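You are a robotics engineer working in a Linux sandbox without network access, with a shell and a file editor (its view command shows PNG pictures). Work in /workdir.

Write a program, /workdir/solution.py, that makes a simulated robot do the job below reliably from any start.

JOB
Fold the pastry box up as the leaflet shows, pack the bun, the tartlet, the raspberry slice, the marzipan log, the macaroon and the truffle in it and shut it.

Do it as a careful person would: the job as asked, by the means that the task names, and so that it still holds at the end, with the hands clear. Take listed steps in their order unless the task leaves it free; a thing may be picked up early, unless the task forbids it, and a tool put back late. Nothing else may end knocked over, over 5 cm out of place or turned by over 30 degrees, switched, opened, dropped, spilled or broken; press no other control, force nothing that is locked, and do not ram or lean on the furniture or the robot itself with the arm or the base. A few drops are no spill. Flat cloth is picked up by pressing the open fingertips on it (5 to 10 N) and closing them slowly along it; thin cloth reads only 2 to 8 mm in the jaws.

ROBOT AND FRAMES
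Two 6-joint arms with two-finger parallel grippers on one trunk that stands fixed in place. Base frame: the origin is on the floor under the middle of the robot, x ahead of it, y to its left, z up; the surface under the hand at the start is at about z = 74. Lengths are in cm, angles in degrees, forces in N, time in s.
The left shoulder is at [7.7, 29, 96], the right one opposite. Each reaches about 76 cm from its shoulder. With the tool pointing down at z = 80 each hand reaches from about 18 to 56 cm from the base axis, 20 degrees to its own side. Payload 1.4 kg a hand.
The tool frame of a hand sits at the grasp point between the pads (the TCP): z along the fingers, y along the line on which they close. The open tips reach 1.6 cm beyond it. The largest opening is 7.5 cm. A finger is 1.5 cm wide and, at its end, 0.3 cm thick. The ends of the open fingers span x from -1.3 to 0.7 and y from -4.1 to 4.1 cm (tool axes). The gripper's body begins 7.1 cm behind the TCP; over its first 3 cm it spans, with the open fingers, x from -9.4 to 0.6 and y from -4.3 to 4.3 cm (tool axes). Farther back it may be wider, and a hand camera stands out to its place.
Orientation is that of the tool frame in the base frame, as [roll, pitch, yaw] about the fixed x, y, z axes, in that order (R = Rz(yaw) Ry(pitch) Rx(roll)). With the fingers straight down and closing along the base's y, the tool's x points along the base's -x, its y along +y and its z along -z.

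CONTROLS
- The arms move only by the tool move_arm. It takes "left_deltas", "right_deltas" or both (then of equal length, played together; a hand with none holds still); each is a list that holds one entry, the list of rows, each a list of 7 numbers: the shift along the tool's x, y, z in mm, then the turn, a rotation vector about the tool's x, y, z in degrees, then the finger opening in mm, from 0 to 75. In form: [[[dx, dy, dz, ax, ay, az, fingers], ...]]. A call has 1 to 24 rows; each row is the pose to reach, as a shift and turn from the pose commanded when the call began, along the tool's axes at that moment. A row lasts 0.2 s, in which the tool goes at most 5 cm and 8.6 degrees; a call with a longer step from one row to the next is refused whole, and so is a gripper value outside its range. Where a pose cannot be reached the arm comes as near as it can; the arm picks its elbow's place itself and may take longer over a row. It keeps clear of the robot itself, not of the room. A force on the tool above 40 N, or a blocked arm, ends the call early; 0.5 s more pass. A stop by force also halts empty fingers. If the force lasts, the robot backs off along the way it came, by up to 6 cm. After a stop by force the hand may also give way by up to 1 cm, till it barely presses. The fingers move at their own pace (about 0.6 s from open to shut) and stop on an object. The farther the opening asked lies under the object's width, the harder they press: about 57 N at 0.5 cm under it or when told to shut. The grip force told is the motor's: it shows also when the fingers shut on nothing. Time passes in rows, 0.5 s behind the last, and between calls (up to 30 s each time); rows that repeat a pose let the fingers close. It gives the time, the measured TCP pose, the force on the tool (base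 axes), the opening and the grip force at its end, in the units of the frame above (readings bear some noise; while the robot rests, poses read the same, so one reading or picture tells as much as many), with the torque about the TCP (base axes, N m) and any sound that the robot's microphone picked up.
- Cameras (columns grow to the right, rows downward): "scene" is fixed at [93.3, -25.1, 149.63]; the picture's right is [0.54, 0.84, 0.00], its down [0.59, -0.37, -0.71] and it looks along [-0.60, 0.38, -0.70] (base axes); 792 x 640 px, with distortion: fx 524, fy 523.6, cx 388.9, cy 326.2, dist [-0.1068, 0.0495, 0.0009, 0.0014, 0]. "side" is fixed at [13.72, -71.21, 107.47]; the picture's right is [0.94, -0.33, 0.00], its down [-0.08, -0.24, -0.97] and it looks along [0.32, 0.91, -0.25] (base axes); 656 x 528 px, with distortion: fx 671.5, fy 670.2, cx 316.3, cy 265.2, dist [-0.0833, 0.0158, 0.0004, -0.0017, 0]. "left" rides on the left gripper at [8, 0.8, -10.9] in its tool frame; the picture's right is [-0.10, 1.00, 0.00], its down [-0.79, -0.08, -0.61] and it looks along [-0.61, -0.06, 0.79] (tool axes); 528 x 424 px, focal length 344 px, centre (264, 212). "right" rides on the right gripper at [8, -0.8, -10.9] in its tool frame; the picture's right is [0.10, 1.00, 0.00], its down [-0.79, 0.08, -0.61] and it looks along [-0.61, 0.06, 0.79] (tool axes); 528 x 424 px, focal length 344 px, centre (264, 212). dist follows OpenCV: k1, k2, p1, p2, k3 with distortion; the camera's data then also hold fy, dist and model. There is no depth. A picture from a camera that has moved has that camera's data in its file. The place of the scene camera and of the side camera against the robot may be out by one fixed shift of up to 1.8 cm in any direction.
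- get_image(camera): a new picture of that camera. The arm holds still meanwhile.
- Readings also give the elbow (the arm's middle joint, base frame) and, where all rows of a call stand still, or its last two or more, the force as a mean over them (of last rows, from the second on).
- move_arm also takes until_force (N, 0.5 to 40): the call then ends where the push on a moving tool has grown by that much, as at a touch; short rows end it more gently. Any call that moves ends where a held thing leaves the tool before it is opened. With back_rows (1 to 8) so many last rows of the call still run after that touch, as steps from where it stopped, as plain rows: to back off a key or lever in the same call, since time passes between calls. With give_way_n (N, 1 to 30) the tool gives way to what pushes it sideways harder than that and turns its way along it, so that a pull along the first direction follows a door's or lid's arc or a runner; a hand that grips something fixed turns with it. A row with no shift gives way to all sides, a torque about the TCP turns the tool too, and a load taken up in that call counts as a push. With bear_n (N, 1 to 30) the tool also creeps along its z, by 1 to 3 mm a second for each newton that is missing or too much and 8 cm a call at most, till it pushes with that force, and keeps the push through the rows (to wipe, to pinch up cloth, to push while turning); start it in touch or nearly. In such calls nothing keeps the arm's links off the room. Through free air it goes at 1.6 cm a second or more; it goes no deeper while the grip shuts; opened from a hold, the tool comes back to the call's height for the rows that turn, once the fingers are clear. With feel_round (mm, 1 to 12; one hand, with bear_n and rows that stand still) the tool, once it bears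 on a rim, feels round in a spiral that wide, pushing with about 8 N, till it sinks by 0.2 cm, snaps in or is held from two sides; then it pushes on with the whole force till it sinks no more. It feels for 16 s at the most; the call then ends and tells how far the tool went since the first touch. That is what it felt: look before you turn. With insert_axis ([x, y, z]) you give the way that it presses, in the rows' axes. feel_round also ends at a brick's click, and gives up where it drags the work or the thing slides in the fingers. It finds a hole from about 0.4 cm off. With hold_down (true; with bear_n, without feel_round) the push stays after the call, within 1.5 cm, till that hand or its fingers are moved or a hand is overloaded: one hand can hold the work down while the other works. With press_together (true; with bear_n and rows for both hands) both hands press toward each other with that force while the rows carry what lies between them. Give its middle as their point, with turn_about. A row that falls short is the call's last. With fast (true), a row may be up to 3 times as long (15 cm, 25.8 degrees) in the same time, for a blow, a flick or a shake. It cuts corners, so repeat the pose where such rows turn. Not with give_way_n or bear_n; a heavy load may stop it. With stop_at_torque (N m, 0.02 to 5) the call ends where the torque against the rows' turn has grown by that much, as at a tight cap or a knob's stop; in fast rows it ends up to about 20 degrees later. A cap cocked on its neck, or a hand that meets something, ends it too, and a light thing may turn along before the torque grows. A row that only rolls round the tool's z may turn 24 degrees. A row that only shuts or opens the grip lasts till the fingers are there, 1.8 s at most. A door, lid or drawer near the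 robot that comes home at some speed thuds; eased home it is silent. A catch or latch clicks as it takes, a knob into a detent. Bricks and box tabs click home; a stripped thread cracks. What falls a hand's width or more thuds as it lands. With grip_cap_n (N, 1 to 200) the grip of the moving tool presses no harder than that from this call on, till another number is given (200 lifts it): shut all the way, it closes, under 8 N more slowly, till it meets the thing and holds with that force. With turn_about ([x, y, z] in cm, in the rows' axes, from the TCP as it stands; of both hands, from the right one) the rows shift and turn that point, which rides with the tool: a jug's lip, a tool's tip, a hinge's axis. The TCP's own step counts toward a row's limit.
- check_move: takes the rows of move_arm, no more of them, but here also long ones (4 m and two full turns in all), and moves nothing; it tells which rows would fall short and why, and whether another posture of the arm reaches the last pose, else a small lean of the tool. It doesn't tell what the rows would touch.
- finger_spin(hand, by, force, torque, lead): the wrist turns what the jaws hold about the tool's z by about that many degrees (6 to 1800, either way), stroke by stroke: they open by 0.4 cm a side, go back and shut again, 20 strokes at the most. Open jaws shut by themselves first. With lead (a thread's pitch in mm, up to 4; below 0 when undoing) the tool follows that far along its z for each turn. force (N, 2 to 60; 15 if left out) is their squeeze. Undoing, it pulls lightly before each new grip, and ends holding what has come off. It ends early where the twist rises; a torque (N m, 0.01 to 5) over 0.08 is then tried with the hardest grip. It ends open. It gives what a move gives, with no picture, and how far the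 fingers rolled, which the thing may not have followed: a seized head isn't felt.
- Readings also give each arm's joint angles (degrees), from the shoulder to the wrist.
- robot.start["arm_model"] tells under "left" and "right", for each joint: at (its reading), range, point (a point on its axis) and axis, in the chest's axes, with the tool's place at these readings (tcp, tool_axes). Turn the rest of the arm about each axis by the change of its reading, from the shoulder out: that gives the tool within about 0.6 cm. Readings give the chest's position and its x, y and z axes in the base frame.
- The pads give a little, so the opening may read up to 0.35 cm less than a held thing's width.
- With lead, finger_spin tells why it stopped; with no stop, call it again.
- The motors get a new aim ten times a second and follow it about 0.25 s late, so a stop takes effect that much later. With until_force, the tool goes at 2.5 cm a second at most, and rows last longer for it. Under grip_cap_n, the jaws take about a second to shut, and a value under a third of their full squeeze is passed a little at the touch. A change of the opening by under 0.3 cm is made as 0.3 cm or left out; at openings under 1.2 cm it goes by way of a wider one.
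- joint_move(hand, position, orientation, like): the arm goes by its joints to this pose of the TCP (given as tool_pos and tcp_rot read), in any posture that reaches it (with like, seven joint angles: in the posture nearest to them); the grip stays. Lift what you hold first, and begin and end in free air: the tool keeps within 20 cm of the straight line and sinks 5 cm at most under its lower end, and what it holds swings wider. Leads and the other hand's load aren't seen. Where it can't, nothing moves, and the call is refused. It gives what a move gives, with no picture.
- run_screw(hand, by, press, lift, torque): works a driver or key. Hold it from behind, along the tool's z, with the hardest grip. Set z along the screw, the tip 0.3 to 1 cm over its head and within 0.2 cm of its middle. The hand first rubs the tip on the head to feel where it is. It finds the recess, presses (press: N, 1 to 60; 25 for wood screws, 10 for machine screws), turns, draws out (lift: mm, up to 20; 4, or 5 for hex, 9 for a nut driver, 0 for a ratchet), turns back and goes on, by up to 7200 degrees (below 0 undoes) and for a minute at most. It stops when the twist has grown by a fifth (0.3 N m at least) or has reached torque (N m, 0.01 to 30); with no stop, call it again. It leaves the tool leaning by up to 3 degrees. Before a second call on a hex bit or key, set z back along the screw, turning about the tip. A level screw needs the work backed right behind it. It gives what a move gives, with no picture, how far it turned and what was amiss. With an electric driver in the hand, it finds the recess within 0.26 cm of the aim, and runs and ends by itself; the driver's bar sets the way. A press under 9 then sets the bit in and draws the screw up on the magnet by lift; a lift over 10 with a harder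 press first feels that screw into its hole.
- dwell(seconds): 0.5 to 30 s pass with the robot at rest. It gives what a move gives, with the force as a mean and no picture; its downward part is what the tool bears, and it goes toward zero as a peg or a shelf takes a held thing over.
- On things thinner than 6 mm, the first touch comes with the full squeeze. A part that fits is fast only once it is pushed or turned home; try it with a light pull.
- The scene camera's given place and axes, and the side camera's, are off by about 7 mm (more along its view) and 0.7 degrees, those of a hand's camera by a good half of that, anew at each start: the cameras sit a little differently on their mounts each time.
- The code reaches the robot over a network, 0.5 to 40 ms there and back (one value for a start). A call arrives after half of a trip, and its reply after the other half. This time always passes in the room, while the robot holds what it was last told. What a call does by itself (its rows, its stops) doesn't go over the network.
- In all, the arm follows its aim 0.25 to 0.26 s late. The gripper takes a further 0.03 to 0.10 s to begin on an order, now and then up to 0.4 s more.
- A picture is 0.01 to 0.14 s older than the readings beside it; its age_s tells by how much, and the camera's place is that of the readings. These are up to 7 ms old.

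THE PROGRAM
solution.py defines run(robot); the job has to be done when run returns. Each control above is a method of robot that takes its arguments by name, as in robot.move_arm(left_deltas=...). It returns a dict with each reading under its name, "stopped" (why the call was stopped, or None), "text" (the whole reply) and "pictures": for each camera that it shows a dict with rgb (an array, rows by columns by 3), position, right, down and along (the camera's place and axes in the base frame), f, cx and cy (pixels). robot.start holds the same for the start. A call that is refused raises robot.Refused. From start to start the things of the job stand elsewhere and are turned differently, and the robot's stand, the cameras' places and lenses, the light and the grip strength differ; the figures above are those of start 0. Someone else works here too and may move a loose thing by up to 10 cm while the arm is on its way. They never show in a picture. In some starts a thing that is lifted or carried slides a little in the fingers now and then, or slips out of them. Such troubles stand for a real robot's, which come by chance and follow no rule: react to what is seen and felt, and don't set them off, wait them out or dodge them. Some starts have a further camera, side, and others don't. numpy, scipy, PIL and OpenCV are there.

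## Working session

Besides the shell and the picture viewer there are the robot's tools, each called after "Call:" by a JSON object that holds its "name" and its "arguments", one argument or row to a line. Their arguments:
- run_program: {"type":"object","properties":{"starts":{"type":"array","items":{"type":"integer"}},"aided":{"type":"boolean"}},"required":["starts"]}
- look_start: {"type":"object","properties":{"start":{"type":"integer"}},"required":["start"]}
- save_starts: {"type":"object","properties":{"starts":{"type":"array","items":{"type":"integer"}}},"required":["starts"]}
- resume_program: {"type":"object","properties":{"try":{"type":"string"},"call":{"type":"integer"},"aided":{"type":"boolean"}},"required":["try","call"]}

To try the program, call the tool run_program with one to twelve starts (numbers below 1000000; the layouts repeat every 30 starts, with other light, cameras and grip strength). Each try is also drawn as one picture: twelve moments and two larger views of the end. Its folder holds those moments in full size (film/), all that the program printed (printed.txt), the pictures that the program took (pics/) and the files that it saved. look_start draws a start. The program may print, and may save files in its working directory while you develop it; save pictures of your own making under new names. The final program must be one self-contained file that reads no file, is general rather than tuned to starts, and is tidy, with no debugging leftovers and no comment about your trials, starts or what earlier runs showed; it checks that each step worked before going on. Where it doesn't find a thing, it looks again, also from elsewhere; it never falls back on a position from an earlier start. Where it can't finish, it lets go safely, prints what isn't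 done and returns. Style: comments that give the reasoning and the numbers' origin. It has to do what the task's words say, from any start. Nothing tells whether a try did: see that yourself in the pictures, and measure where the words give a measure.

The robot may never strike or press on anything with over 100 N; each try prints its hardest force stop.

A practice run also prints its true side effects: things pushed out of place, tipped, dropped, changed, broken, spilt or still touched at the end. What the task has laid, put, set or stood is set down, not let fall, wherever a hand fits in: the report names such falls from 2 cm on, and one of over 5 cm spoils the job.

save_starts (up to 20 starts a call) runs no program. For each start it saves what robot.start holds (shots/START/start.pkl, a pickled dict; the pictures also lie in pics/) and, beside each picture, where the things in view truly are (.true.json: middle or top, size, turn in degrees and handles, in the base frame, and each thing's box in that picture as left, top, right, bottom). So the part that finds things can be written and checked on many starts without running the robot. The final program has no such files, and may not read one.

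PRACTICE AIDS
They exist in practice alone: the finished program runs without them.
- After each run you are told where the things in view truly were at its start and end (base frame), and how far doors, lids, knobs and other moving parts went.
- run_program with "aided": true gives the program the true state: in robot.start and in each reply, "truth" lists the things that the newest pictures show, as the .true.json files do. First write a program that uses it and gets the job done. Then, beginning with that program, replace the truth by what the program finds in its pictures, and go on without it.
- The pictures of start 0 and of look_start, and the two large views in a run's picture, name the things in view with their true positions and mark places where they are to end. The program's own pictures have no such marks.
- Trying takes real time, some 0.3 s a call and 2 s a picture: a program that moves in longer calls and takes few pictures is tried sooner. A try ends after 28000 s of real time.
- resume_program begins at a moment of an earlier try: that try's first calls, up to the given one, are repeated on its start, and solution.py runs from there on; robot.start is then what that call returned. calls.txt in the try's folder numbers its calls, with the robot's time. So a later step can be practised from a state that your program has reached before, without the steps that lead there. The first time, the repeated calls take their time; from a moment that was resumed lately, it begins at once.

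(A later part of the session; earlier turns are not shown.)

View /tmp/m0.png

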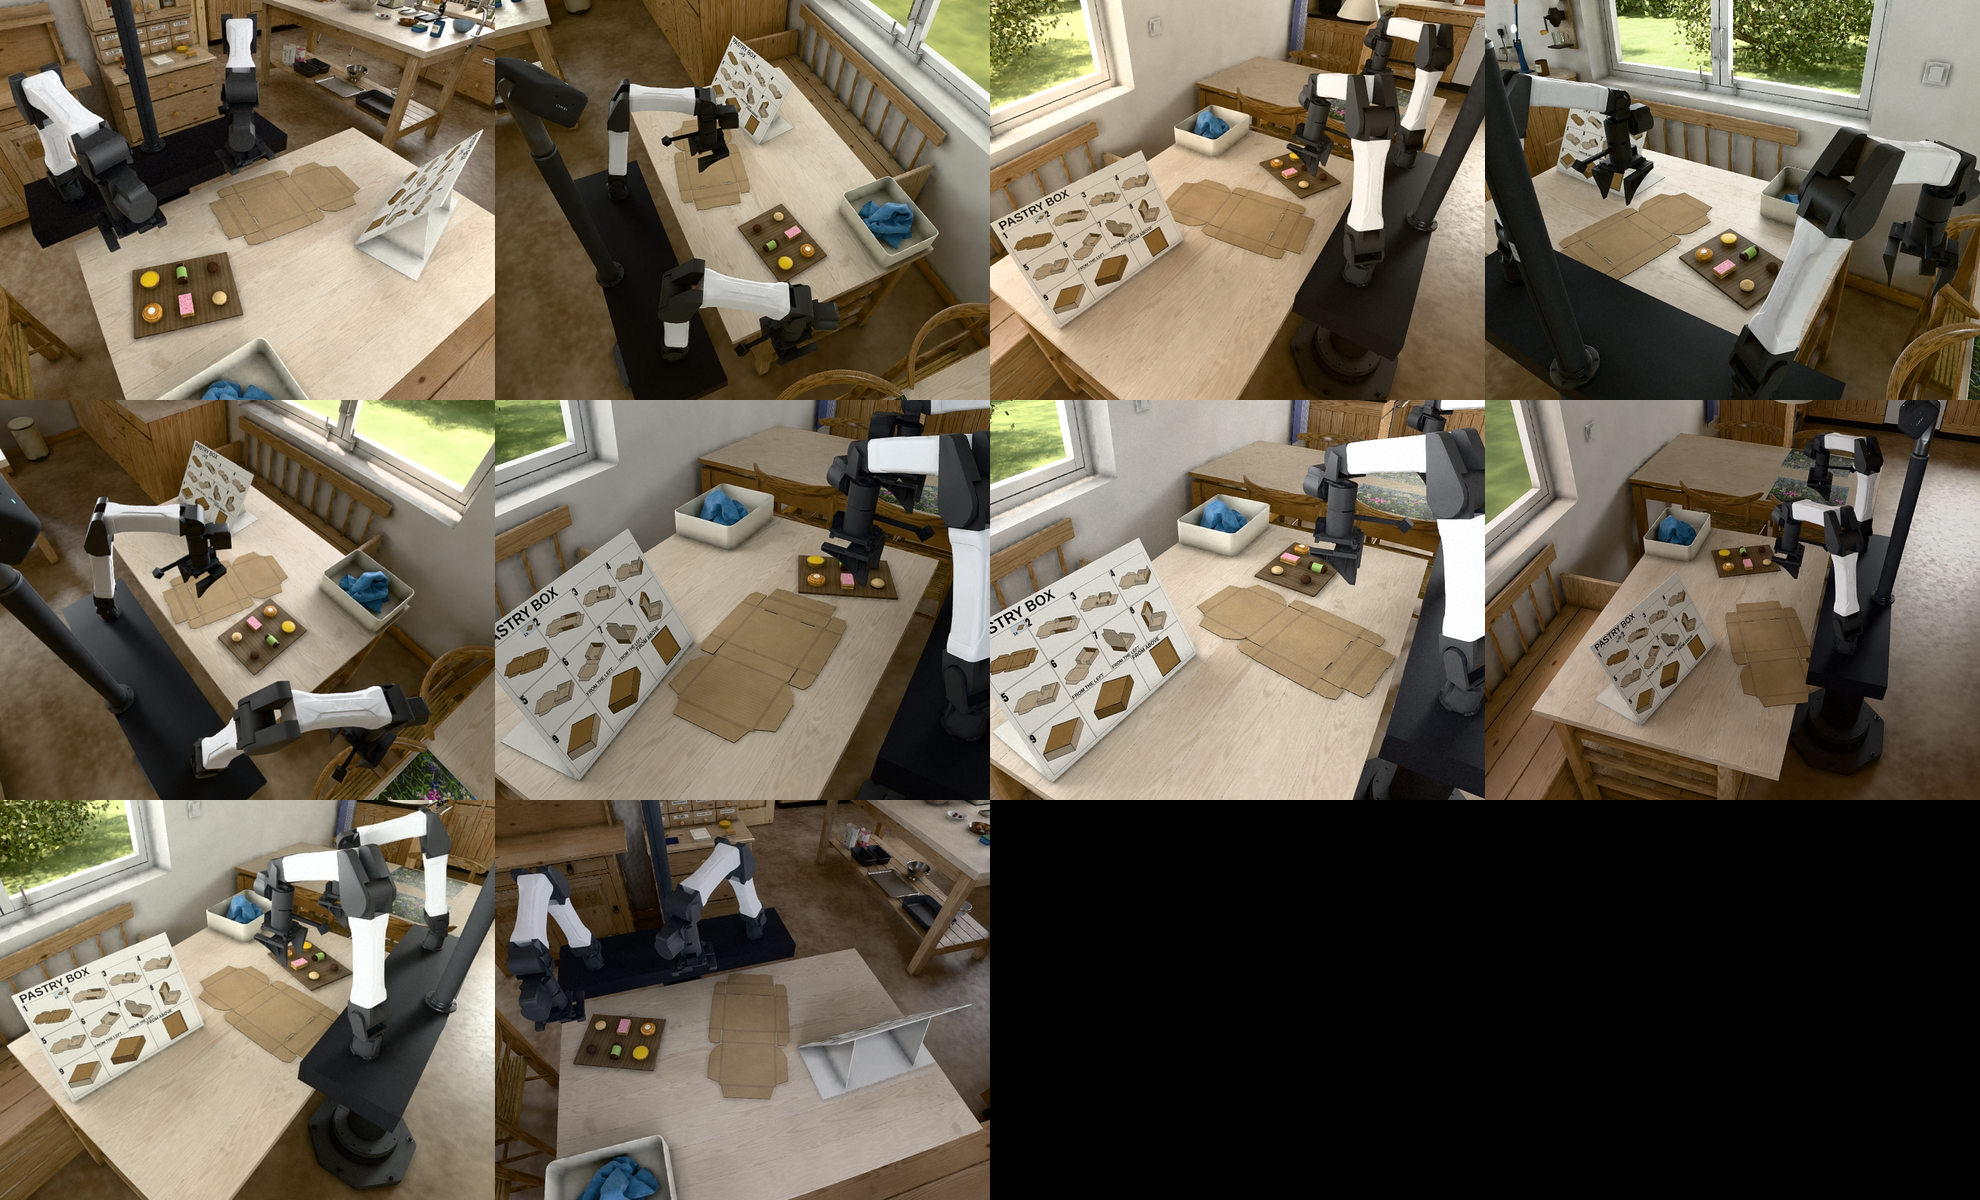

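View /tmp/m1.png

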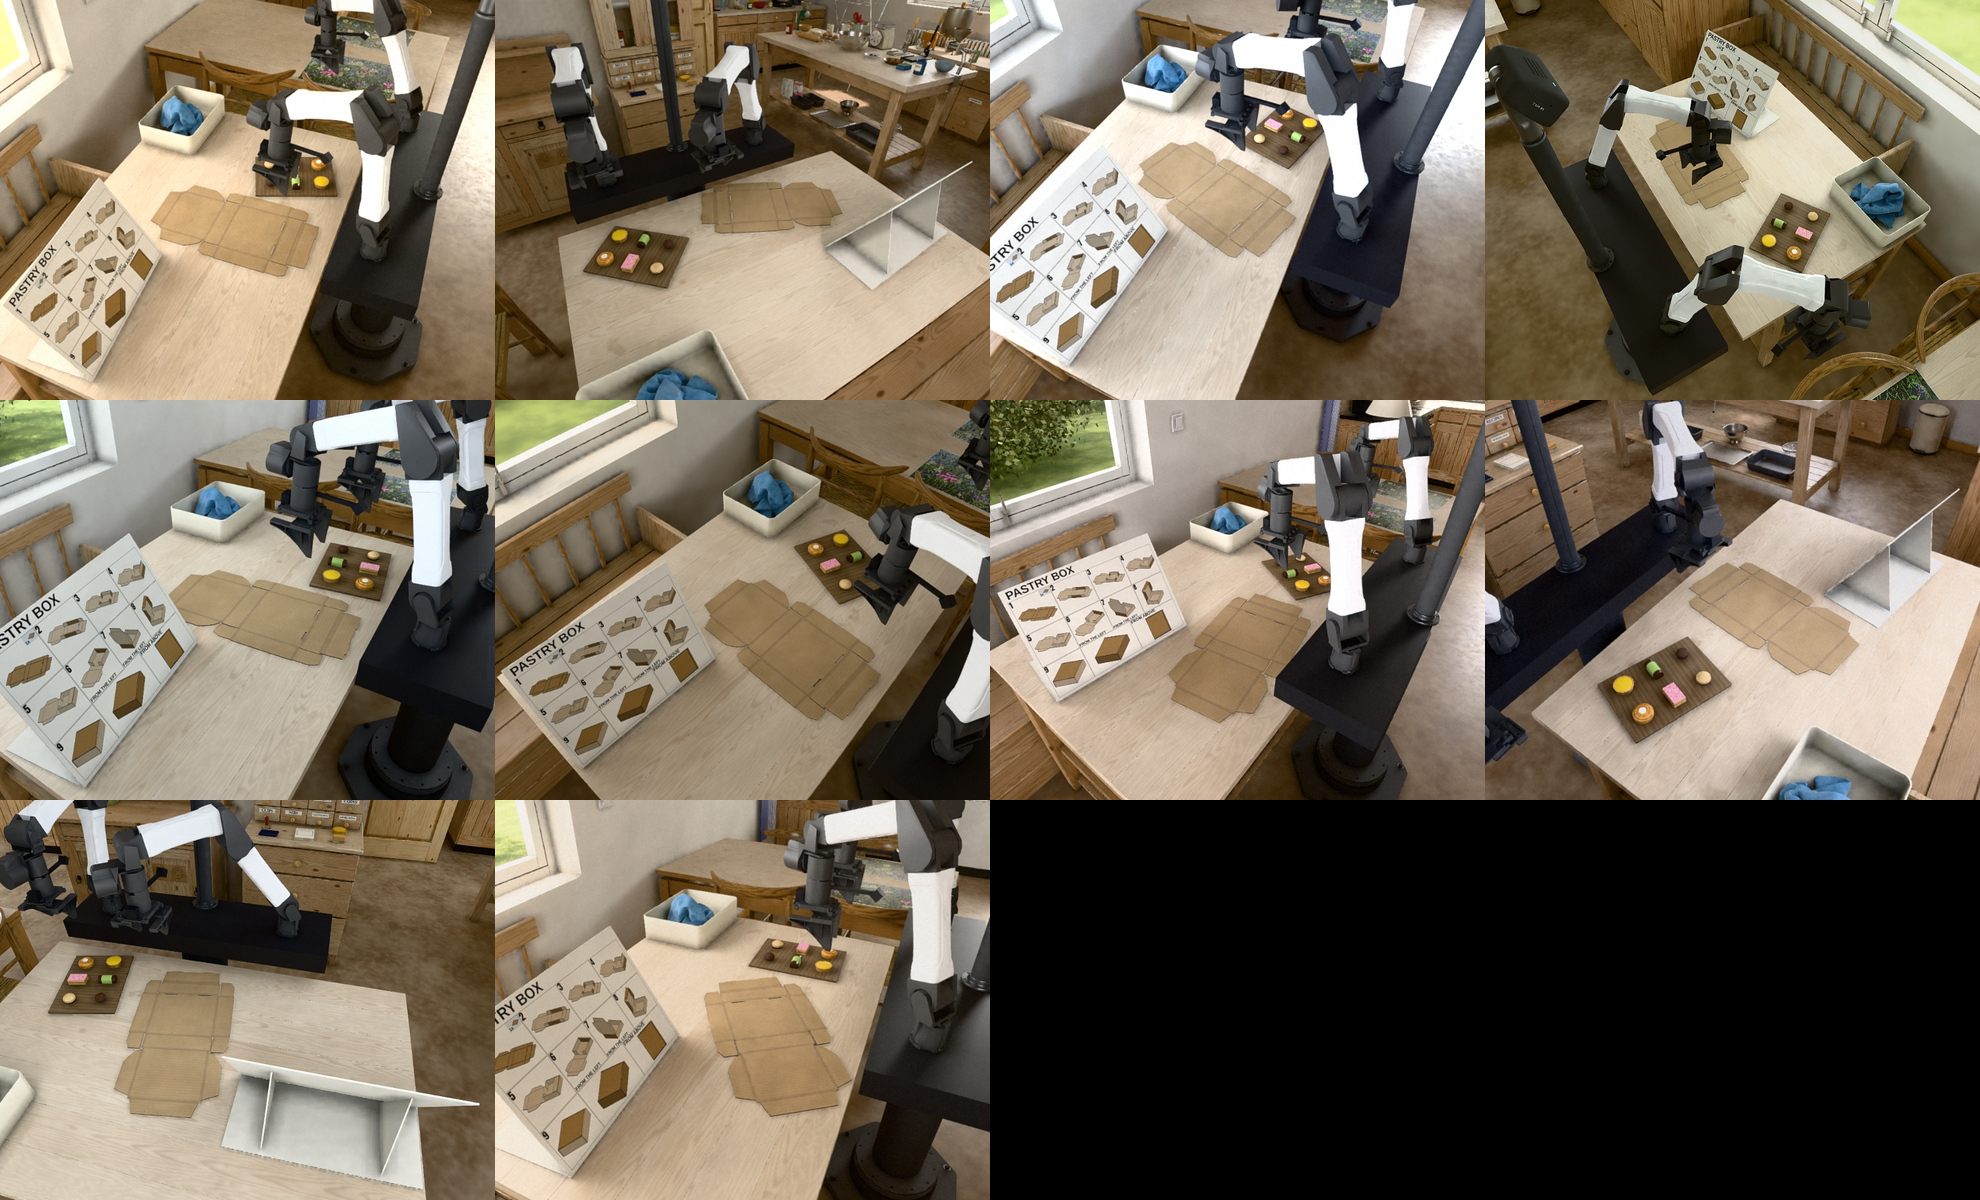

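View /tmp/m2.png

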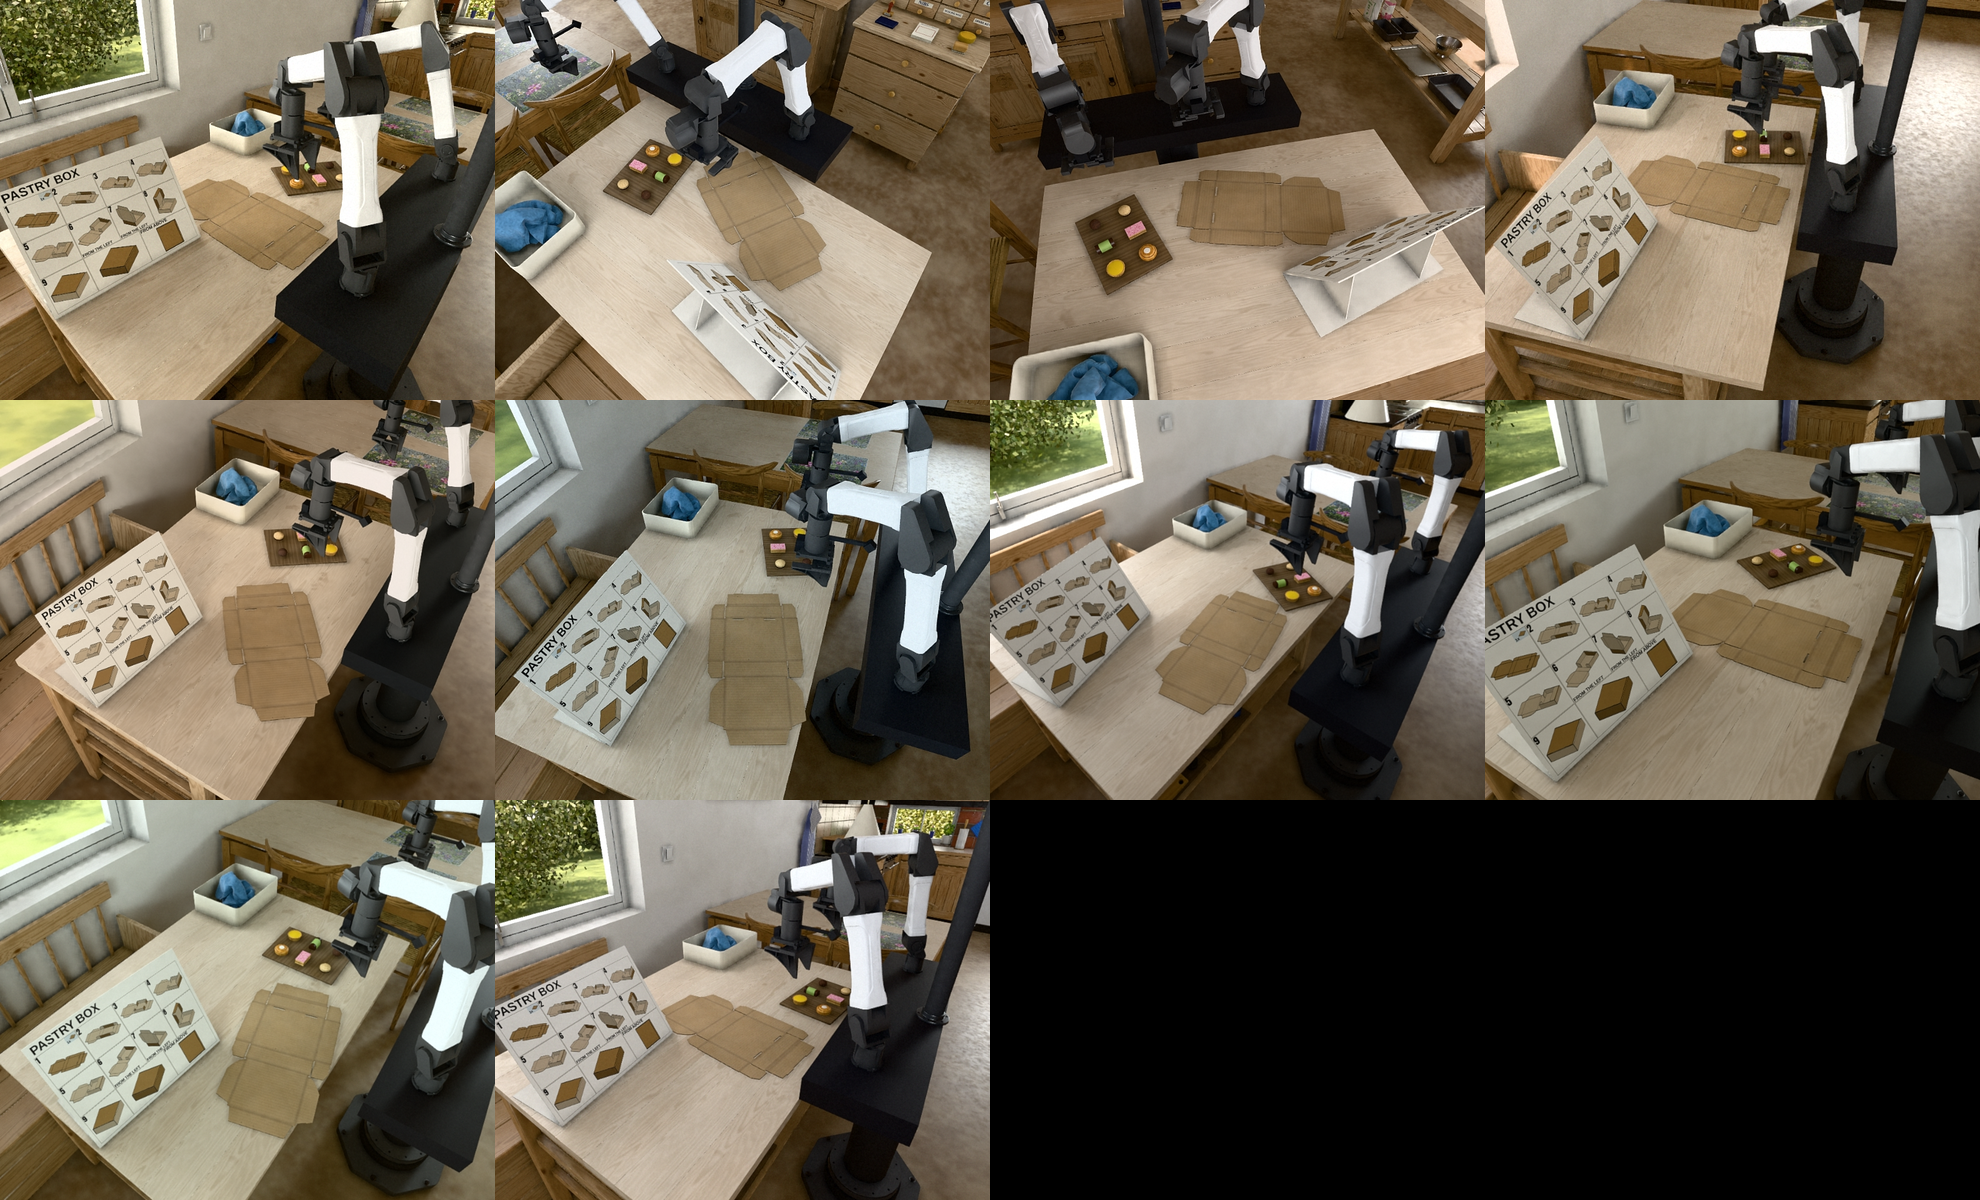

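```bash
cd /workdir; python3 -c "
from PIL import Image
im=Image.open('/workdir/shots/5/pics/000_scene.png'); im.crop((0,200,330,620)).resize((1320,1680),Image.LANCZOS).save('/tmp/a.png')
"
python3 -c "
import json,glob
th={}
for s in range(30):
  t2={}
  for f in glob.glob(f'shots/{s}/pics/*.true.json'):
        for t in json.load(open(f))['things']: t2[t['name']]=t
  import numpy as np
  b=t2['pastry box']; c=np.array(b['centre'][:2]); 
  ax=np.array(t2['pastry box front wall']['axis'][:2]); a=np.radians(b['yaw']); R=np.array([[np.cos(a),np.sin(a)],[-np.sin(a),np.cos(a)]])
  for n,t in t2.items():
    if 'pivot' in t:
      th.setdefault(n,[]).append(np.r_[R@(np.array(t['centre'][:2])-c),R@(np.array(t['pivot'][:2])-c),R@np.array(t['axis'][:2]),R@(np.array(t.get('handles',[[np.nan]*3])[0][:2])-c),t['shut_open']])
for n,v in th.items(): print(n,len(v),np.round(np.mean(v,0),2))
"
```

```text
pastry box front wall 30 [ 2.000e-02 -1.058e+01  2.000e-02 -8.160e+00 -1.000e+00 -0.000e+00
        nan        nan  9.000e+01  0.000e+00]
pastry box wall top 30 [ 2.000e-02 -1.333e+01  2.000e-02 -1.296e+01 -1.000e+00 -0.000e+00
        nan        nan  9.000e+01  0.000e+00]
pastry box inner wall 27 [ 4.000e-02 -1.601e+01  2.000e-02 -1.364e+01 -1.000e+00 -0.000e+00
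  3.000e-02 -1.759e+01  9.000e+01  0.000e+00]
pastry box right front ear 25 [ 11.58 -10.73  11.64  -7.81  -1.    -0.    11.16 -13.    90.     0.  ]
pastry box left front ear 22 [-11.55 -10.77 -11.6   -7.84  -1.    -0.   -10.57 -13.04  90.     0.  ]
pastry box right side 22 [ 1.157e+01  1.000e-02  9.160e+00  0.000e+00  0.000e+00 -1.000e+00
        nan        nan  9.000e+01  0.000e+00]
pastry box left side 24 [-1.155e+01 -2.000e-02 -9.150e+00 -2.000e-02 -0.000e+00  1.000e+00
        nan        nan  9.000e+01  0.000e+00]
pastry box left back ear 10 [-11.56  10.52 -11.63   7.82   1.    -0.   -10.59  12.58  90.     0.  ]
pastry box right back ear 12 [11.51 10.53 11.61  7.84  1.    0.   11.1  12.6  90.    0.  ]
pastry box back wall 18 [-3.000e-02  1.057e+01 -3.000e-02  8.160e+00  1.000e+00  0.000e+00
        nan        nan  9.000e+01  0.000e+00]
pastry box right lid wing 1 [ 1.042e+01  2.104e+01  8.620e+00  2.074e+01  1.000e-02 -1.000e+00
  1.183e+01  2.216e+01  9.000e+01  0.000e+00]
pastry box left lid wing 2 [-10.48  20.99  -8.65  20.67   0.     1.   -11.85  22.08  90.     0.  ]
```

View /tmp/a.png

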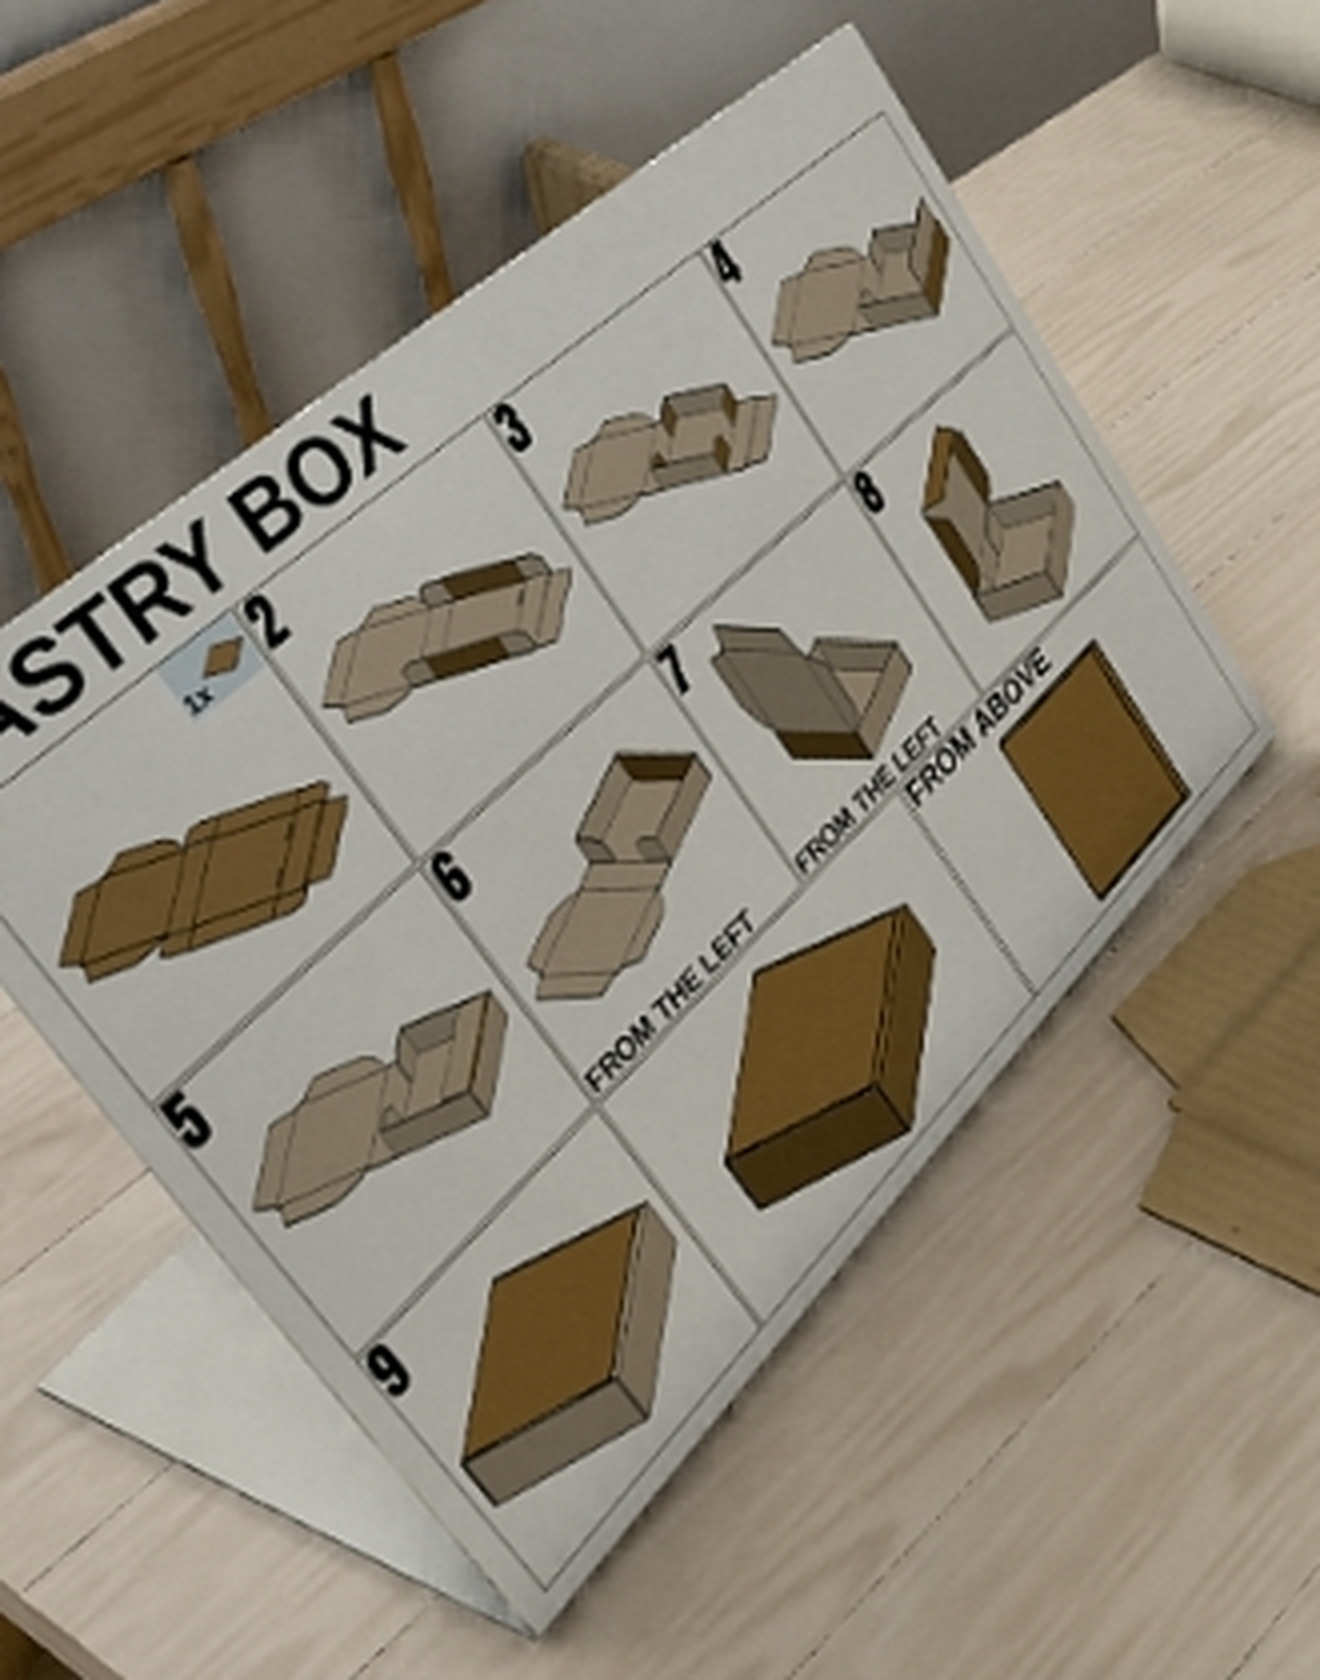

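```bash
mkdir -p /workdir/dev && cd /workdir/dev && which gcc g++ cc clang; python3 --version; pip list 2>/dev/null | head -30
cat > lib0.py <<'EOF'
import numpy as np, pickle, time
from scipy.spatial.transform import Rotation as Rot
np.set_printoptions(precision=2, suppress=True, linewidth=160)
DOWN=np.diag([-1.,1,-1])
def rz(a): return Rot.from_euler('z',a,degrees=True).as_matrix()
def ry(a): return Rot.from_euler('y',a,degrees=True).as_matrix()
def rx(a): return Rot.from_euler('x',a,degrees=True).as_matrix()
def rv(v): return Rot.from_rotvec(v,degrees=True).as_matrix()
def vr(R): return Rot.from_matrix(R).as_rotvec(degrees=True)
def rpy(a): return Rot.from_euler('xyz',a,degrees=True).as_matrix()
class Bot:
    def __init__(s,robot):
        s.r=robot; s.last=robot.start; s.log=[]; s.n=0
        s.cmd={h:s.meas(h) for h in('left','right')}
        s.op={h:min(75,robot.start[h+'_opening']*10) for h in('left','right')}
    def meas(s,h): return np.array(s.last[h+'_tool_pos']),rpy(s.last[h+'_tcp_rot'])
    def took(s,rep,tag=''):
        s.n+=1
        if 'left_tool_pos' in rep: s.last=rep
        s.log.append((tag,{k:v for k,v in rep.items()},{h:s.cmd[h] for h in s.cmd}))
        return rep
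    def pic(s,cam,tag=''):
        rep=s.took(s.r.get_image(camera=cam),'pic '+cam+' '+tag); return rep
    def save(s): pickle.dump(s.log,open('log.pkl','wb'))
    def path(s,h,way,v=3.,w=8.):
        p0,R0=s.cmd[h]; o0=s.op[h]; out=[]
        for q in way:
            p,R,o=(list(q)+[None,None])[:3]
            p=p0 if p is None else np.array(p,float); R=R0 if R is None else R; o=o0 if o is None else o
            d=vr(R0.T@R); n=max(1,int(np.ceil(max(np.linalg.norm(p-p0)/v,np.linalg.norm(d)/w)-1e-6)))
            for i in range(1,n+1): out.append((p0+(p-p0)*i/n,R0@rv(d*i/n),o))
            p0,R0,o0=p,R,o
        return out
    def go(s,left=None,right=None,v=3.,w=8.,tag='',show=True,**kw):
        P={h:s.path(h,x,v,w) for h,x in(('left',left),('right',right)) if x is not None}
        n=max(len(x) for x in P.values())
        for h in P: P[h]+= [P[h][-1]]*(n-len(P[h]))
        for i in range(0,n,24):
            a={}
            for h in P:
                p0,R0=s.cmd[h]
                a[h+'_deltas']=[[[*map(float,10*R0.T@(p-p0)),*map(float,vr(R0.T@R)),float(o)] for p,R,o in P[h][i:i+24]]]
            rep=s.r.move_arm(**a,**kw)
            for h in P:
                p,R,o=P[h][i:i+24][-1]; s.cmd[h]=(p,R); s.op[h]=o
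            s.took(rep,tag)
            if rep['stopped']:
                print('STOPPED',rep['stopped'])
                for h in P: s.cmd[h]=s.meas(h)
                break
        if show:
            for h in P:
                p,R=s.meas(h)
                print(f"[{s.n}] {tag} t={rep['t']} {h} pos",p,'meas-cmd',p-s.cmd[h][0],vr(R@s.cmd[h][1].T),'F',rep[h+'_force'],'op',rep[h+'_opening'])
        return rep
def truth(rep): return {t['name']:t for t in rep['truth']} if isinstance(rep['truth'],list) else {t['name']:t for t in rep['truth']['things']}
EOF
cat > e1.py <<'EOF'
def run(robot):
    b=Bot(robot)
    print(list(robot.start.keys())); print(robot.start['truth'])
    t0=time.time()
    r=b.go(left=[([30,20,100],ry(20)@DOWN)]); print(r['text']); print(list(r.keys()), list(r['pictures']), time.time()-t0)
    r=b.pic('left'); print(r['text']); print(list(r.keys()), time.time()-t0)
    for p,a in (([32,12,92],25),([34,26,92],25),([36,42,92],25),([30,10,85],25),([30,10,80],0)):
        b.go(left=[(p,ry(a)@DOWN)]); r=b.pic('left'); print([t['name'] for t in r['truth']] if isinstance(r['truth'],list) else r['truth'])
    for o in (40,20,0):
        b.go(left=[(None,None,o)]*3); b.pic('left')
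    r=robot.check_move(left_deltas=[[[-400,0,0,0,0,0,0]]]); print(r)
    b.go(left=[([32,24,78],DOWN)])
    r=b.go(left=[([32,24,73],DOWN)],until_force=5,v=.5); print(r['text'])
    b.pic('left');b.pic('side');b.pic('scene')
    r=b.go(left=[(None,None,0)]); print(r['text'])
    r=b.go(left=[(None,None,0)]*4,bear_n=8); print(r['text'])
    r=b.go(left=[(None,None,0)]*4); print(r['text'])
    b.go(left=[([32,24,80],DOWN)])
    b.save()
EOF
cat lib0.py e1.py > ../solution.py
```

```text
Python 3.13.15
which: no gcc in (/usr/local/sbin:/usr/local/bin:/usr/sbin:/usr/bin:/sbin:/bin)
which: no g++ in (/usr/local/sbin:/usr/local/bin:/usr/sbin:/usr/bin:/sbin:/bin)
which: no cc in (/usr/local/sbin:/usr/local/bin:/usr/sbin:/usr/bin:/sbin:/bin)
which: no clang in (/usr/local/sbin:/usr/local/bin:/usr/sbin:/usr/bin:/sbin:/bin)
```

Call:
{"name": "run_program", "arguments": {
  "starts": [0],
  "aided": true
}}

```text
start 0: the program ran to its end; ended at 21 s after 28 calls; force stops 0; side effects: none; picture: runs/003_start0/film.png
truly, at the start (base frame, cm): pastry box middle [32.1, 24.5, 74.1], turned -8.0 degrees; bun middle [49.1, -23.4, 75.8], turned 162.0 degrees; pastry box inside top [32.1, 24.6, 74.3], turned -8.0 degrees; tartlet middle [40.0, -20.3, 75.6], turned 162.0 degrees; raspberry slice middle [51.8, -15.3, 75.7], turned 162.0 degrees; marzipan log middle [42.7, -12.3, 75.9], turned 162.0 degrees; macaroon middle [54.5, -7.2, 75.9], turned 162.0 degrees; truffle middle [45.4, -4.2, 75.9], turned 162.0 degrees; pastry box front wall middle [30.7, 14.0, 74.1], turned to -0.0 degrees (shut 90.0, open 0.0); pastry box wall top middle [30.3, 11.3, 74.1], turned to -0.0 degrees (shut 90.0, open 0.0); pastry box inner wall middle [30.0, 8.6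, 74.1], turned to -0.0 degrees (shut 90.0, open 0.0); pastry box right front ear middle [42.1, 12.3, 74.1], turned to -0.0 degrees (shut 90.0, open 0.0); pastry board middle [47.2, -13.8, 74.4], turned 162.0 degrees; pastry box left front ear middle [19.2, 15.4, 74.1], turned to -0.0 degrees (shut 90.0, open 0.0); pastry box right side middle [43.6, 22.9, 74.1], turned to 0.0 degrees (shut 90.0, open 0.0); pastry box left side middle [20.7, 26.0, 74.1], turned to 0.0 degrees (shut 90.0, open 0.0)
truly, at the end (base frame, cm): pastry box middle [32.1, 24.5, 74.2], turned -8.0 degrees; bun middle [49.1, -23.4, 75.8], turned 162.0 degrees; pastry box inside top [32.1, 24.7, 74.3], turned -8.0 degrees; tartlet middle [40.0, -20.3, 75.6], turned 162.0 degrees; raspberry slice middle [51.8, -15.3, 75.7], turned 162.0 degrees; marzipan log middle [42.7, -12.3, 75.9], turned 162.0 degrees; macaroon middle [54.5, -7.2, 75.9], turned 162.0 degrees; truffle middle [45.4, -4.2, 75.9], turned 162.0 degrees; pastry box front wall middle [30.7, 14.0, 74.2], turned to 0.0 degrees (shut 90.0, open 0.0); pastry box back wall middle [33.5, 35.0, 74.2], turned to -0.0 degrees (shut 90.0, open 0.0); pastry box right side middle [43.6, 22.9, 74.2], turned to 0.0 degrees (shut 90.0, open 0.0); pastry box left side middle [20.6, 26.1, 74.2], turned to 0.0 degrees (shut 90.0, open 0.0); pastry box wall top middle [30.3, 11.3, 74.2], turned to -0.0 degrees (shut 90.0, open 0.0); pastry box right front ear middle [42.1, 12.3, 74.2], turned to 0.0 degrees (shut 90.0, open 0.0); pastry box right back ear middle [45.0, 33.3, 74.2], turned to 0.0 degrees (shut 90.0, open 0.0); pastry box left front ear middle [19.2, 15.4, 74.2], turned to 0.0 degrees (shut 90.0, open 0.0)
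truly, parts that move: pastry box front wall turns from 90 (shut) to 0 (open) degrees: -0 at the start, -0 to -0 on the way, 0 at the end; pastry box wall top turns from 90 (shut) to 0 (open) degrees: -0 at the start, -0 to -0 on the way, -0 at the end; pastry box inner wall turns from 90 (shut) to 0 (open) degrees: -0 at the start, -0 to -0 on the way, -0 at the end; pastry box right front ear turns from 90 (shut) to 0 (open) degrees: -0 at the start, -0 to -0 on the way, 0 at the end; pastry box left front ear turns from 90 (shut) to 0 (open) degrees: -0 at the start, -0 to -0 on the way, 0 at the end; pastry box right side turns from 90 (shut) to 0 (open) degrees: 0 at the start, 0 to 0 on the way, 0 at the end; pastry box left side turns from 90 (shut) to 0 (open) degrees: 0 at the start, 0 to 0 on the way, 0 at the end; pastry box back wall turns from 90 (shut) to 0 (open) degrees: -0 at the start, -0 to -0 on the way, -0 at the end
 21.3, 91.5, 14.8]
left_elbow: [20.3, 26.22, 119.1]
right_tool_pos: [37.74, -19.45, 95.31]
right_tcp_rot: [179.8, 0.0, 180.0]
right_force: [-0.2, 0.1, 0.3]
right_mean force: [0.26, 0.16, 0.21]
right_wrist_torque: [0.0, 0.03, 0.04]
right_opening: 7.51
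right_grasp_force: 0.0
right_joint angles: [16.2, 23.2, 0.0, 82.6, 74.1, 89.8, 16.2]
right_elbow: [17.9, -26.5, 120.3]
left joints allow a turn about the tool's z of: [140.0, -100.0]
chest position: [0.0, 0.01, 95.98]
chest axes: [[1.0, 0.0, 0.0], [0.0, 1.0, 0.0], [0.0, 0.0, 1.0]]
[25]  t=19.0 left pos [35.32 21.48 75.88] meas-cmd [-0.11  0.01 -0.13] [0.1  0.5  0.01] F [-0.8, 0.8, 6.8] op 0.0
t: 19.0
left_tool_pos: [35.32, 21.48, 75.88]
left_tcp_rot: [-179.8, 7.1, 179.9]
left_force: [-0.8, 0.8, 6.8]
left_mean force: [-2.88, 0.66, 6.54]
left_wrist_torque: [0.07, 0.11, 0.01]
left_opening: 0.0
left_grasp_force: 43.8
left_joint angles: [15.0, 29.4, 0.0, 122.4, 21.3, 91.6, 14.8]
left_elbow: [20.39, 26.1, 119.01]
right_tool_pos: [37.74, -19.45, 95.31]
right_tcp_rot: [179.8, 0.0, 180.0]
right_force: [0.5, -0.7, 0.3]
right_mean force: [-0.09, -0.29, 0.09]
right_wrist_torque: [-0.01, 0.0, 0.03]
right_opening: 7.51
right_grasp_force: 0.1
right_joint angles: [16.2, 23.2, 0.0, 82.6, 74.1, 89.8, 16.2]
right_elbow: [17.9, -26.5, 120.3]
left joints allow a turn about the tool's z of: [140.0, -100.0]
chest position: [-0.01, 0.01, 95.98]
chest axes: [[1.0, 0.0, 0.0001], [0.0, 1.0, 0.0], [-0.0001, 0.0, 1.0]]
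[26]  t=20.3 left pos [35.32 21.47 75.88] meas-cmd [-0.11  0.   -0.13] [ 0.   0.5 -0. ] F [-3.0, 1.3, 7.2] op 0.0
t: 20.3
left_tool_pos: [35.32, 21.47, 75.88]
left_tcp_rot: [-179.7, 7.1, 179.9]
left_force: [-3.0, 1.3, 7.2]
left_mean force: [-2.02, 0.2, 7.52]
left_wrist_torque: [0.04, 0.03, 0.0]
left_opening: 0.0
left_grasp_force: 43.8
left_joint angles: [15.0, 29.4, 0.0, 122.3, 21.4, 91.6, 14.8]
left_elbow: [20.39, 26.1, 119.01]
right_tool_pos: [37.74, -19.45, 95.31]
right_tcp_rot: [179.8, 0.0, 180.0]
right_force: [0.8, 0.5, 0.1]
right_mean force: [0.14, 0.24, 0.06]
right_wrist_torque: [-0.02, 0.03, 0.01]
right_opening: 7.51
right_grasp_force: 0.1
right_joint angles: [16.2, 23.2, 0.0, 82.6, 74.1, 89.8, 16.2]
right_elbow: [17.9, -26.5, 120.3]
left joints allow a turn about the tool's z of: [140.0, -100.0]
chest position: [-0.01, 0.01, 95.98]
chest axes: [[1.0, 0.0, 0.0001], [0.0, 1.0, 0.0], [-0.0001, 0.0, 1.0]]
[27]  t=21.2 left pos [31.98 23.75 78.91] meas-cmd [-0.02 -0.25 -1.09] [ 0.1  1.  -0.1] F [3.6, -0.7, -2.5] op 0.0
```

```bash
cd /workdir/runs/003_start0; ls . pics film; grep -v -E '^(right_|chest|left_elbow|left_joint|left_wrist|left_grasp)' printed.txt | cut -c1-600 | head -90; cat calls.txt | cut -c1-150 | head -30
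```

```text
.:
calls.txt
film
film.png
log.pkl
pics
printed.txt
solution.py

film:
00_0s.png
01_0s.png
02_6s.png
03_6s.png
04_11s.png
05_11s.png
06_17s.png
07_17s.png
08_17s.png
09_17s.png
10_21s.png
11_21s.png

pics:
000_left.json
000_left.png
000_right.json
000_right.png
000_scene.json
000_scene.png
000_side.json
000_side.png
002_left.json
002_left.png
004_left.json
004_left.png
006_left.json
006_left.png
009_left.json
009_left.png
011_left.json
011_left.png
013_left.json
013_left.png
016_left.json
016_left.png
018_left.json
018_left.png
020_left.json
020_left.png
025_left.json
025_left.png
026_side.json
026_side.png
027_scene.json
027_scene.png
['stopped', 'text', 't', 'left_tool_pos', 'left_tcp_rot', 'left_force', 'left_wrist_torque', 'left_opening', 'left_grasp_force', 'left_joint angles', 'left_elbow', 'right_tool_pos', 'right_tcp_rot', 'right_force', 'right_wrist_torque', 'right_opening', 'right_grasp_force', 'right_joint angles', 'right_elbow', 'chest position', 'chest axes', 'truth', 'pictures', 'arm_model']
[{'name': 'pastry box', 'centre': [32.1, 24.5, 74.1], 'size': [18.3, 16.3, 0.3], 'yaw': -8.0, 'tilt': 0, 'foot_top_z': [74.0, 74.3]}, {'name': 'bun', 'centre': [49.1, -23.4, 75.8], 'size': [5.0, 5.0, 2.0], 'yaw': 162.0, 'tilt': 0, 'foot_top_z': [74.8, 76.8]}, {'name': 'pastry box inside', 'top': [32.1, 24.6, 74.3], 'size': [15.6, 12.6], 'yaw': -8.0}, {'name': 'tartlet', 'centre': [40.0, -20.3, 75.6], 'size': [5.0, 5.0, 1.6], 'yaw': 162.0, 'tilt': 0, 'foot_top_z': [74.8, 76.4]}, {'name': 'raspberry slice', 'centre': [51.8, -15.3, 75.7], 'size': [5.4, 3.2, 1.8], 'yaw': 162.0, 'tilt': 0, 'foot_to
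[1]  t=1.2 left pos [30.12 17.65 98.14] meas-cmd [ 0.12 -2.35 -1.86] [-0.3  -7.6  -0.12] F [-2.2, 1.2, -2.4] op 7.51
t: 1.2
left_tool_pos: [30.12, 17.65, 98.14]
left_tcp_rot: [-179.7, -12.4, 179.8]
left_force: [-2.2, 1.2, -2.4]
left_opening: 7.51
left hand out of reach, approached as far as the arm can: row 3 (row 3: joint 4 at its end (1 is at the shoulder); short by 3.0 cm and 7.0 degrees)
left joints allow a turn about the tool's z of: [140.0, -100.0]
['stopped', 'text', 't', 'left_tool_pos', 'left_tcp_rot', 'left_force', 'left_wrist_torque', 'left_opening', 'left_grasp_force', 'left_joint angles', 'left_elbow', 'left hand out of reach, approached as far as the arm can', 'right_tool_pos', 'right_tcp_rot', 'right_force', 'right_wrist_torque', 'right_opening', 'right_grasp_force', 'right_joint angles', 'right_elbow', "left joints allow a turn about the tool's z of", 'chest position', 'chest axes', 'truth', 'pictures'] [] 0.5552403926849365
taken
['stopped', 'text', 'taken', 'truth', 'pictures'] 1.3486425876617432
[3]  t=2.5 left pos [33.29  9.95 90.69] meas-cmd [ 1.29 -2.05 -1.31] [-0.11 -7.3  -0.16] F [-5.0, 2.2, -0.7] op 7.51
['pastry box', 'bun', 'pastry box inside', 'tartlet', 'raspberry slice', 'marzipan log', 'macaroon', 'truffle', 'pastry box wall top', 'pastry box front wall', 'pastry box inner wall', 'pastry box right front ear', 'pastry box left front ear', 'pastry box right side', 'pastry board', 'pastry box left side']
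[5]  t=4.1 left pos [35.29 23.71 90.61] meas-cmd [ 1.29 -2.29 -1.39] [-0.19 -6.9  -0.03] F [0.8, -1.0, -1.6] op 7.51
['pastry box', 'bun', 'pastry box inside', 'tartlet', 'raspberry slice', 'marzipan log', 'macaroon', 'truffle', 'pastry box right side', 'pastry box back wall', 'pastry box front wall', 'pastry box right back ear', 'pastry box right front ear', 'pastry box wall top', 'pastry box left side', 'pastry box inner wall']
[7]  t=5.8 left pos [37.17 39.37 90.83] meas-cmd [ 1.17 -2.63 -1.17] [-0.19 -7.5  -0.03] F [-7.3, -1.8, -1.2] op 7.51
['pastry box', 'bun', 'pastry box inside', 'tartlet', 'raspberry slice', 'marzipan log', 'macaroon', 'truffle', 'pastry box back wall', 'pastry box lid', 'pastry box right lid wing', 'pastry box right back ear', 'pastry box left lid wing', 'pastry box lid flap', 'pastry box left back ear', 'pastry board']
[9]  t=8.7 left pos [32.17  7.75 83.56] meas-cmd [ 2.17 -2.25 -1.44] [-0.19 -7.   -0.03] F [-6.0, 3.2, -0.1] op 7.51
['pastry box', 'bun', 'pastry box inside', 'tartlet', 'raspberry slice', 'marzipan log', 'macaroon', 'truffle', 'pastry box inner wall', 'pastry box wall top', 'pastry box front wall', 'pastry box right front ear', 'pastry box left front ear', 'pastry box right side', 'pastry box left side', 'pastry board']
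[11]  t=10.1 left pos [32.84  7.77 78.35] meas-cmd [ 2.84 -2.23 -1.65] [-0.51 -6.6  -0.13] F [4.7, -2.8, -0.8] op 7.51
['pastry box', 'bun', 'pastry box inside', 'tartlet', 'raspberry slice', 'marzipan log', 'macaroon', 'truffle', 'pastry box inner wall', 'pastry box wall top', 'pastry box front wall', 'pastry box right front ear', 'pastry box left front ear', 'pastry box right side', 'pastry box left side', 'pastry board']
[13]  t=11.4 left pos [32.73  7.86 78.19] meas-cmd [ 2.73 -2.14 -1.81] [-0.21 -6.7  -0.11] F [2.3, -2.2, -0.6] op 4.0
[15]  t=12.8 left pos [32.72  7.85 78.19] meas-cmd [ 2.72 -2.15 -1.81] [-0.21 -6.7  -0.11] F [1.3, 0.1, -0.1] op 2.0
[17]  t=14.1 left pos [32.72  7.85 78.19] meas-cmd [ 2.72 -2.15 -1.81] [-0.21 -6.7  -0.11] F [1.0, 0.1, -1.4] op 0.0
{'stopped': None, 'text': "left hand would fall short: row 1 (row 1: the arm can't take that pose from this posture; short by 20.4 cm and 0.0 degrees; no clear posture reaches the last pose from here)", 'left hand would fall short': "row 1 (row 1: the arm can't take that pose from this posture; short by 20.4 cm and 0.0 degrees; no clear posture reaches the last pose from here)", 'truth': [{'name': 'pastry box', 'centre': [32.1, 24.5, 74.1], 'size': [18.3, 16.3, 0.3], 'yaw': -8.0, 'tilt': 0, 'foot_top_z': [74.0, 74.3]}, {'name': 'bun', 'centre': [49.1, -23.4, 75.8], 'size': [5.0, 5.0, 2.0], 'ya
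[19]  t=15.7 left pos [35.18 21.54 76.28] meas-cmd [ 3.18 -2.46 -1.72] [-0.21 -6.8  -0.11] F [2.3, -1.7, 0.6] op 0.0
STOPPED stopped in row 4 (left hand): the force on the tool changed by as much as was asked; the commanded pose now lies on the row's line, as far along as the tool got
[20]  t=16.9 left pos [35.43 21.47 76.01] meas-cmd [0. 0. 0.] [0. 0. 0.] F [2.3, -0.6, 1.4] op 0.0
t: 16.9
left_tool_pos: [35.43, 21.47, 76.01]
left_tcp_rot: [-179.7, 7.6, 179.9]
left_force: [2.3, -0.6, 1.4]
left_opening: 0.0
left joints allow a turn about the tool's z of: [140.0, -100.0]
stopped in row 4 (left hand): the force on the tool changed by as much as was asked; the commanded pose now lies on the row's line, as far along as the tool got
[24]  t=17.7 left pos [35.31 21.46 76.02] meas-cmd [-0.12 -0.01  0.01] [-0.1   0.3  -0.01] F [1.1, -0.5, 0.8] op 0.0
t: 17.7
left_tool_pos: [35.31, 21.46, 76.02]
left_tcp_rot: [-179.6, 7.3, 179.9]
left_force: [1.1, -0.5, 0.8]
left_mean force: [-0.47, 0.18, 0.72]
left_opening: 0.0
left joints allow a turn about the tool's z of: [140.0, -100.0]
[25]  t=19.0 left pos [35.32 21.48 75.88] meas-cmd [-0.11  0.01 -0.13] [0.1  0.5  0.01] F [-0.8, 0.8, 6.8] op 0.0
t: 19.0
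left_tool_pos: [35.32, 21.48, 75.88]
left_tcp_rot: [-179.8, 7.1, 179.9]
left_force: [-0.8, 0.8, 6.8]
left_mean force: [-2.88, 0.66, 6.54]
left_opening: 0.0
left joints allow a turn about the tool's z of: [140.0, -100.0]
[26]  t=20.3 left pos [35.32 21.47 75.88] meas-cmd [-0.11  0.   -0.13] [ 0.   0.5 -0. ] F [-3.0, 1.3, 7.2] op 0.0
t: 20.3
left_tool_pos: [35.32, 21.47, 75.88]
left_tcp_rot: [-179.7, 7.1, 179.9]
left_force: [-3.0, 1.3, 7.2]
left_mean force: [-2.02, 0.2, 7.52]
left_opening: 0.0
left joints allow a turn about the tool's z of: [140.0, -100.0]
[27]  t=21.2 left pos [31.98 23.75 78.91] meas-cmd [-0.02 -0.25 -1.09] [ 0.1  1.  -0.1] F [3.6, -0.7, -2.5] op 0.0
1 1.2 s move_arm
2 1.2 s get_image
3 2.5 s move_arm
4 2.5 s get_image
5 4.1 s move_arm
6 4.1 s get_image
7 5.8 s move_arm
8 5.8 s get_image
9 8.7 s move_arm
10 8.8 s get_image
11 10.1 s move_arm
12 10.1 s get_image
13 11.4 s move_arm
14 11.4 s get_image
15 12.8 s move_arm
16 12.8 s get_image
17 14.1 s move_arm
18 14.1 s get_image
19 14.1 s check_move
20 15.7 s move_arm
21 16.9 s move_arm
22 16.9 s get_image
23 16.9 s get_image
24 16.9 s get_image
25 17.7 s move_arm
26 19.0 s move_arm
27 20.3 s move_arm
28 21.2 s move_arm
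```

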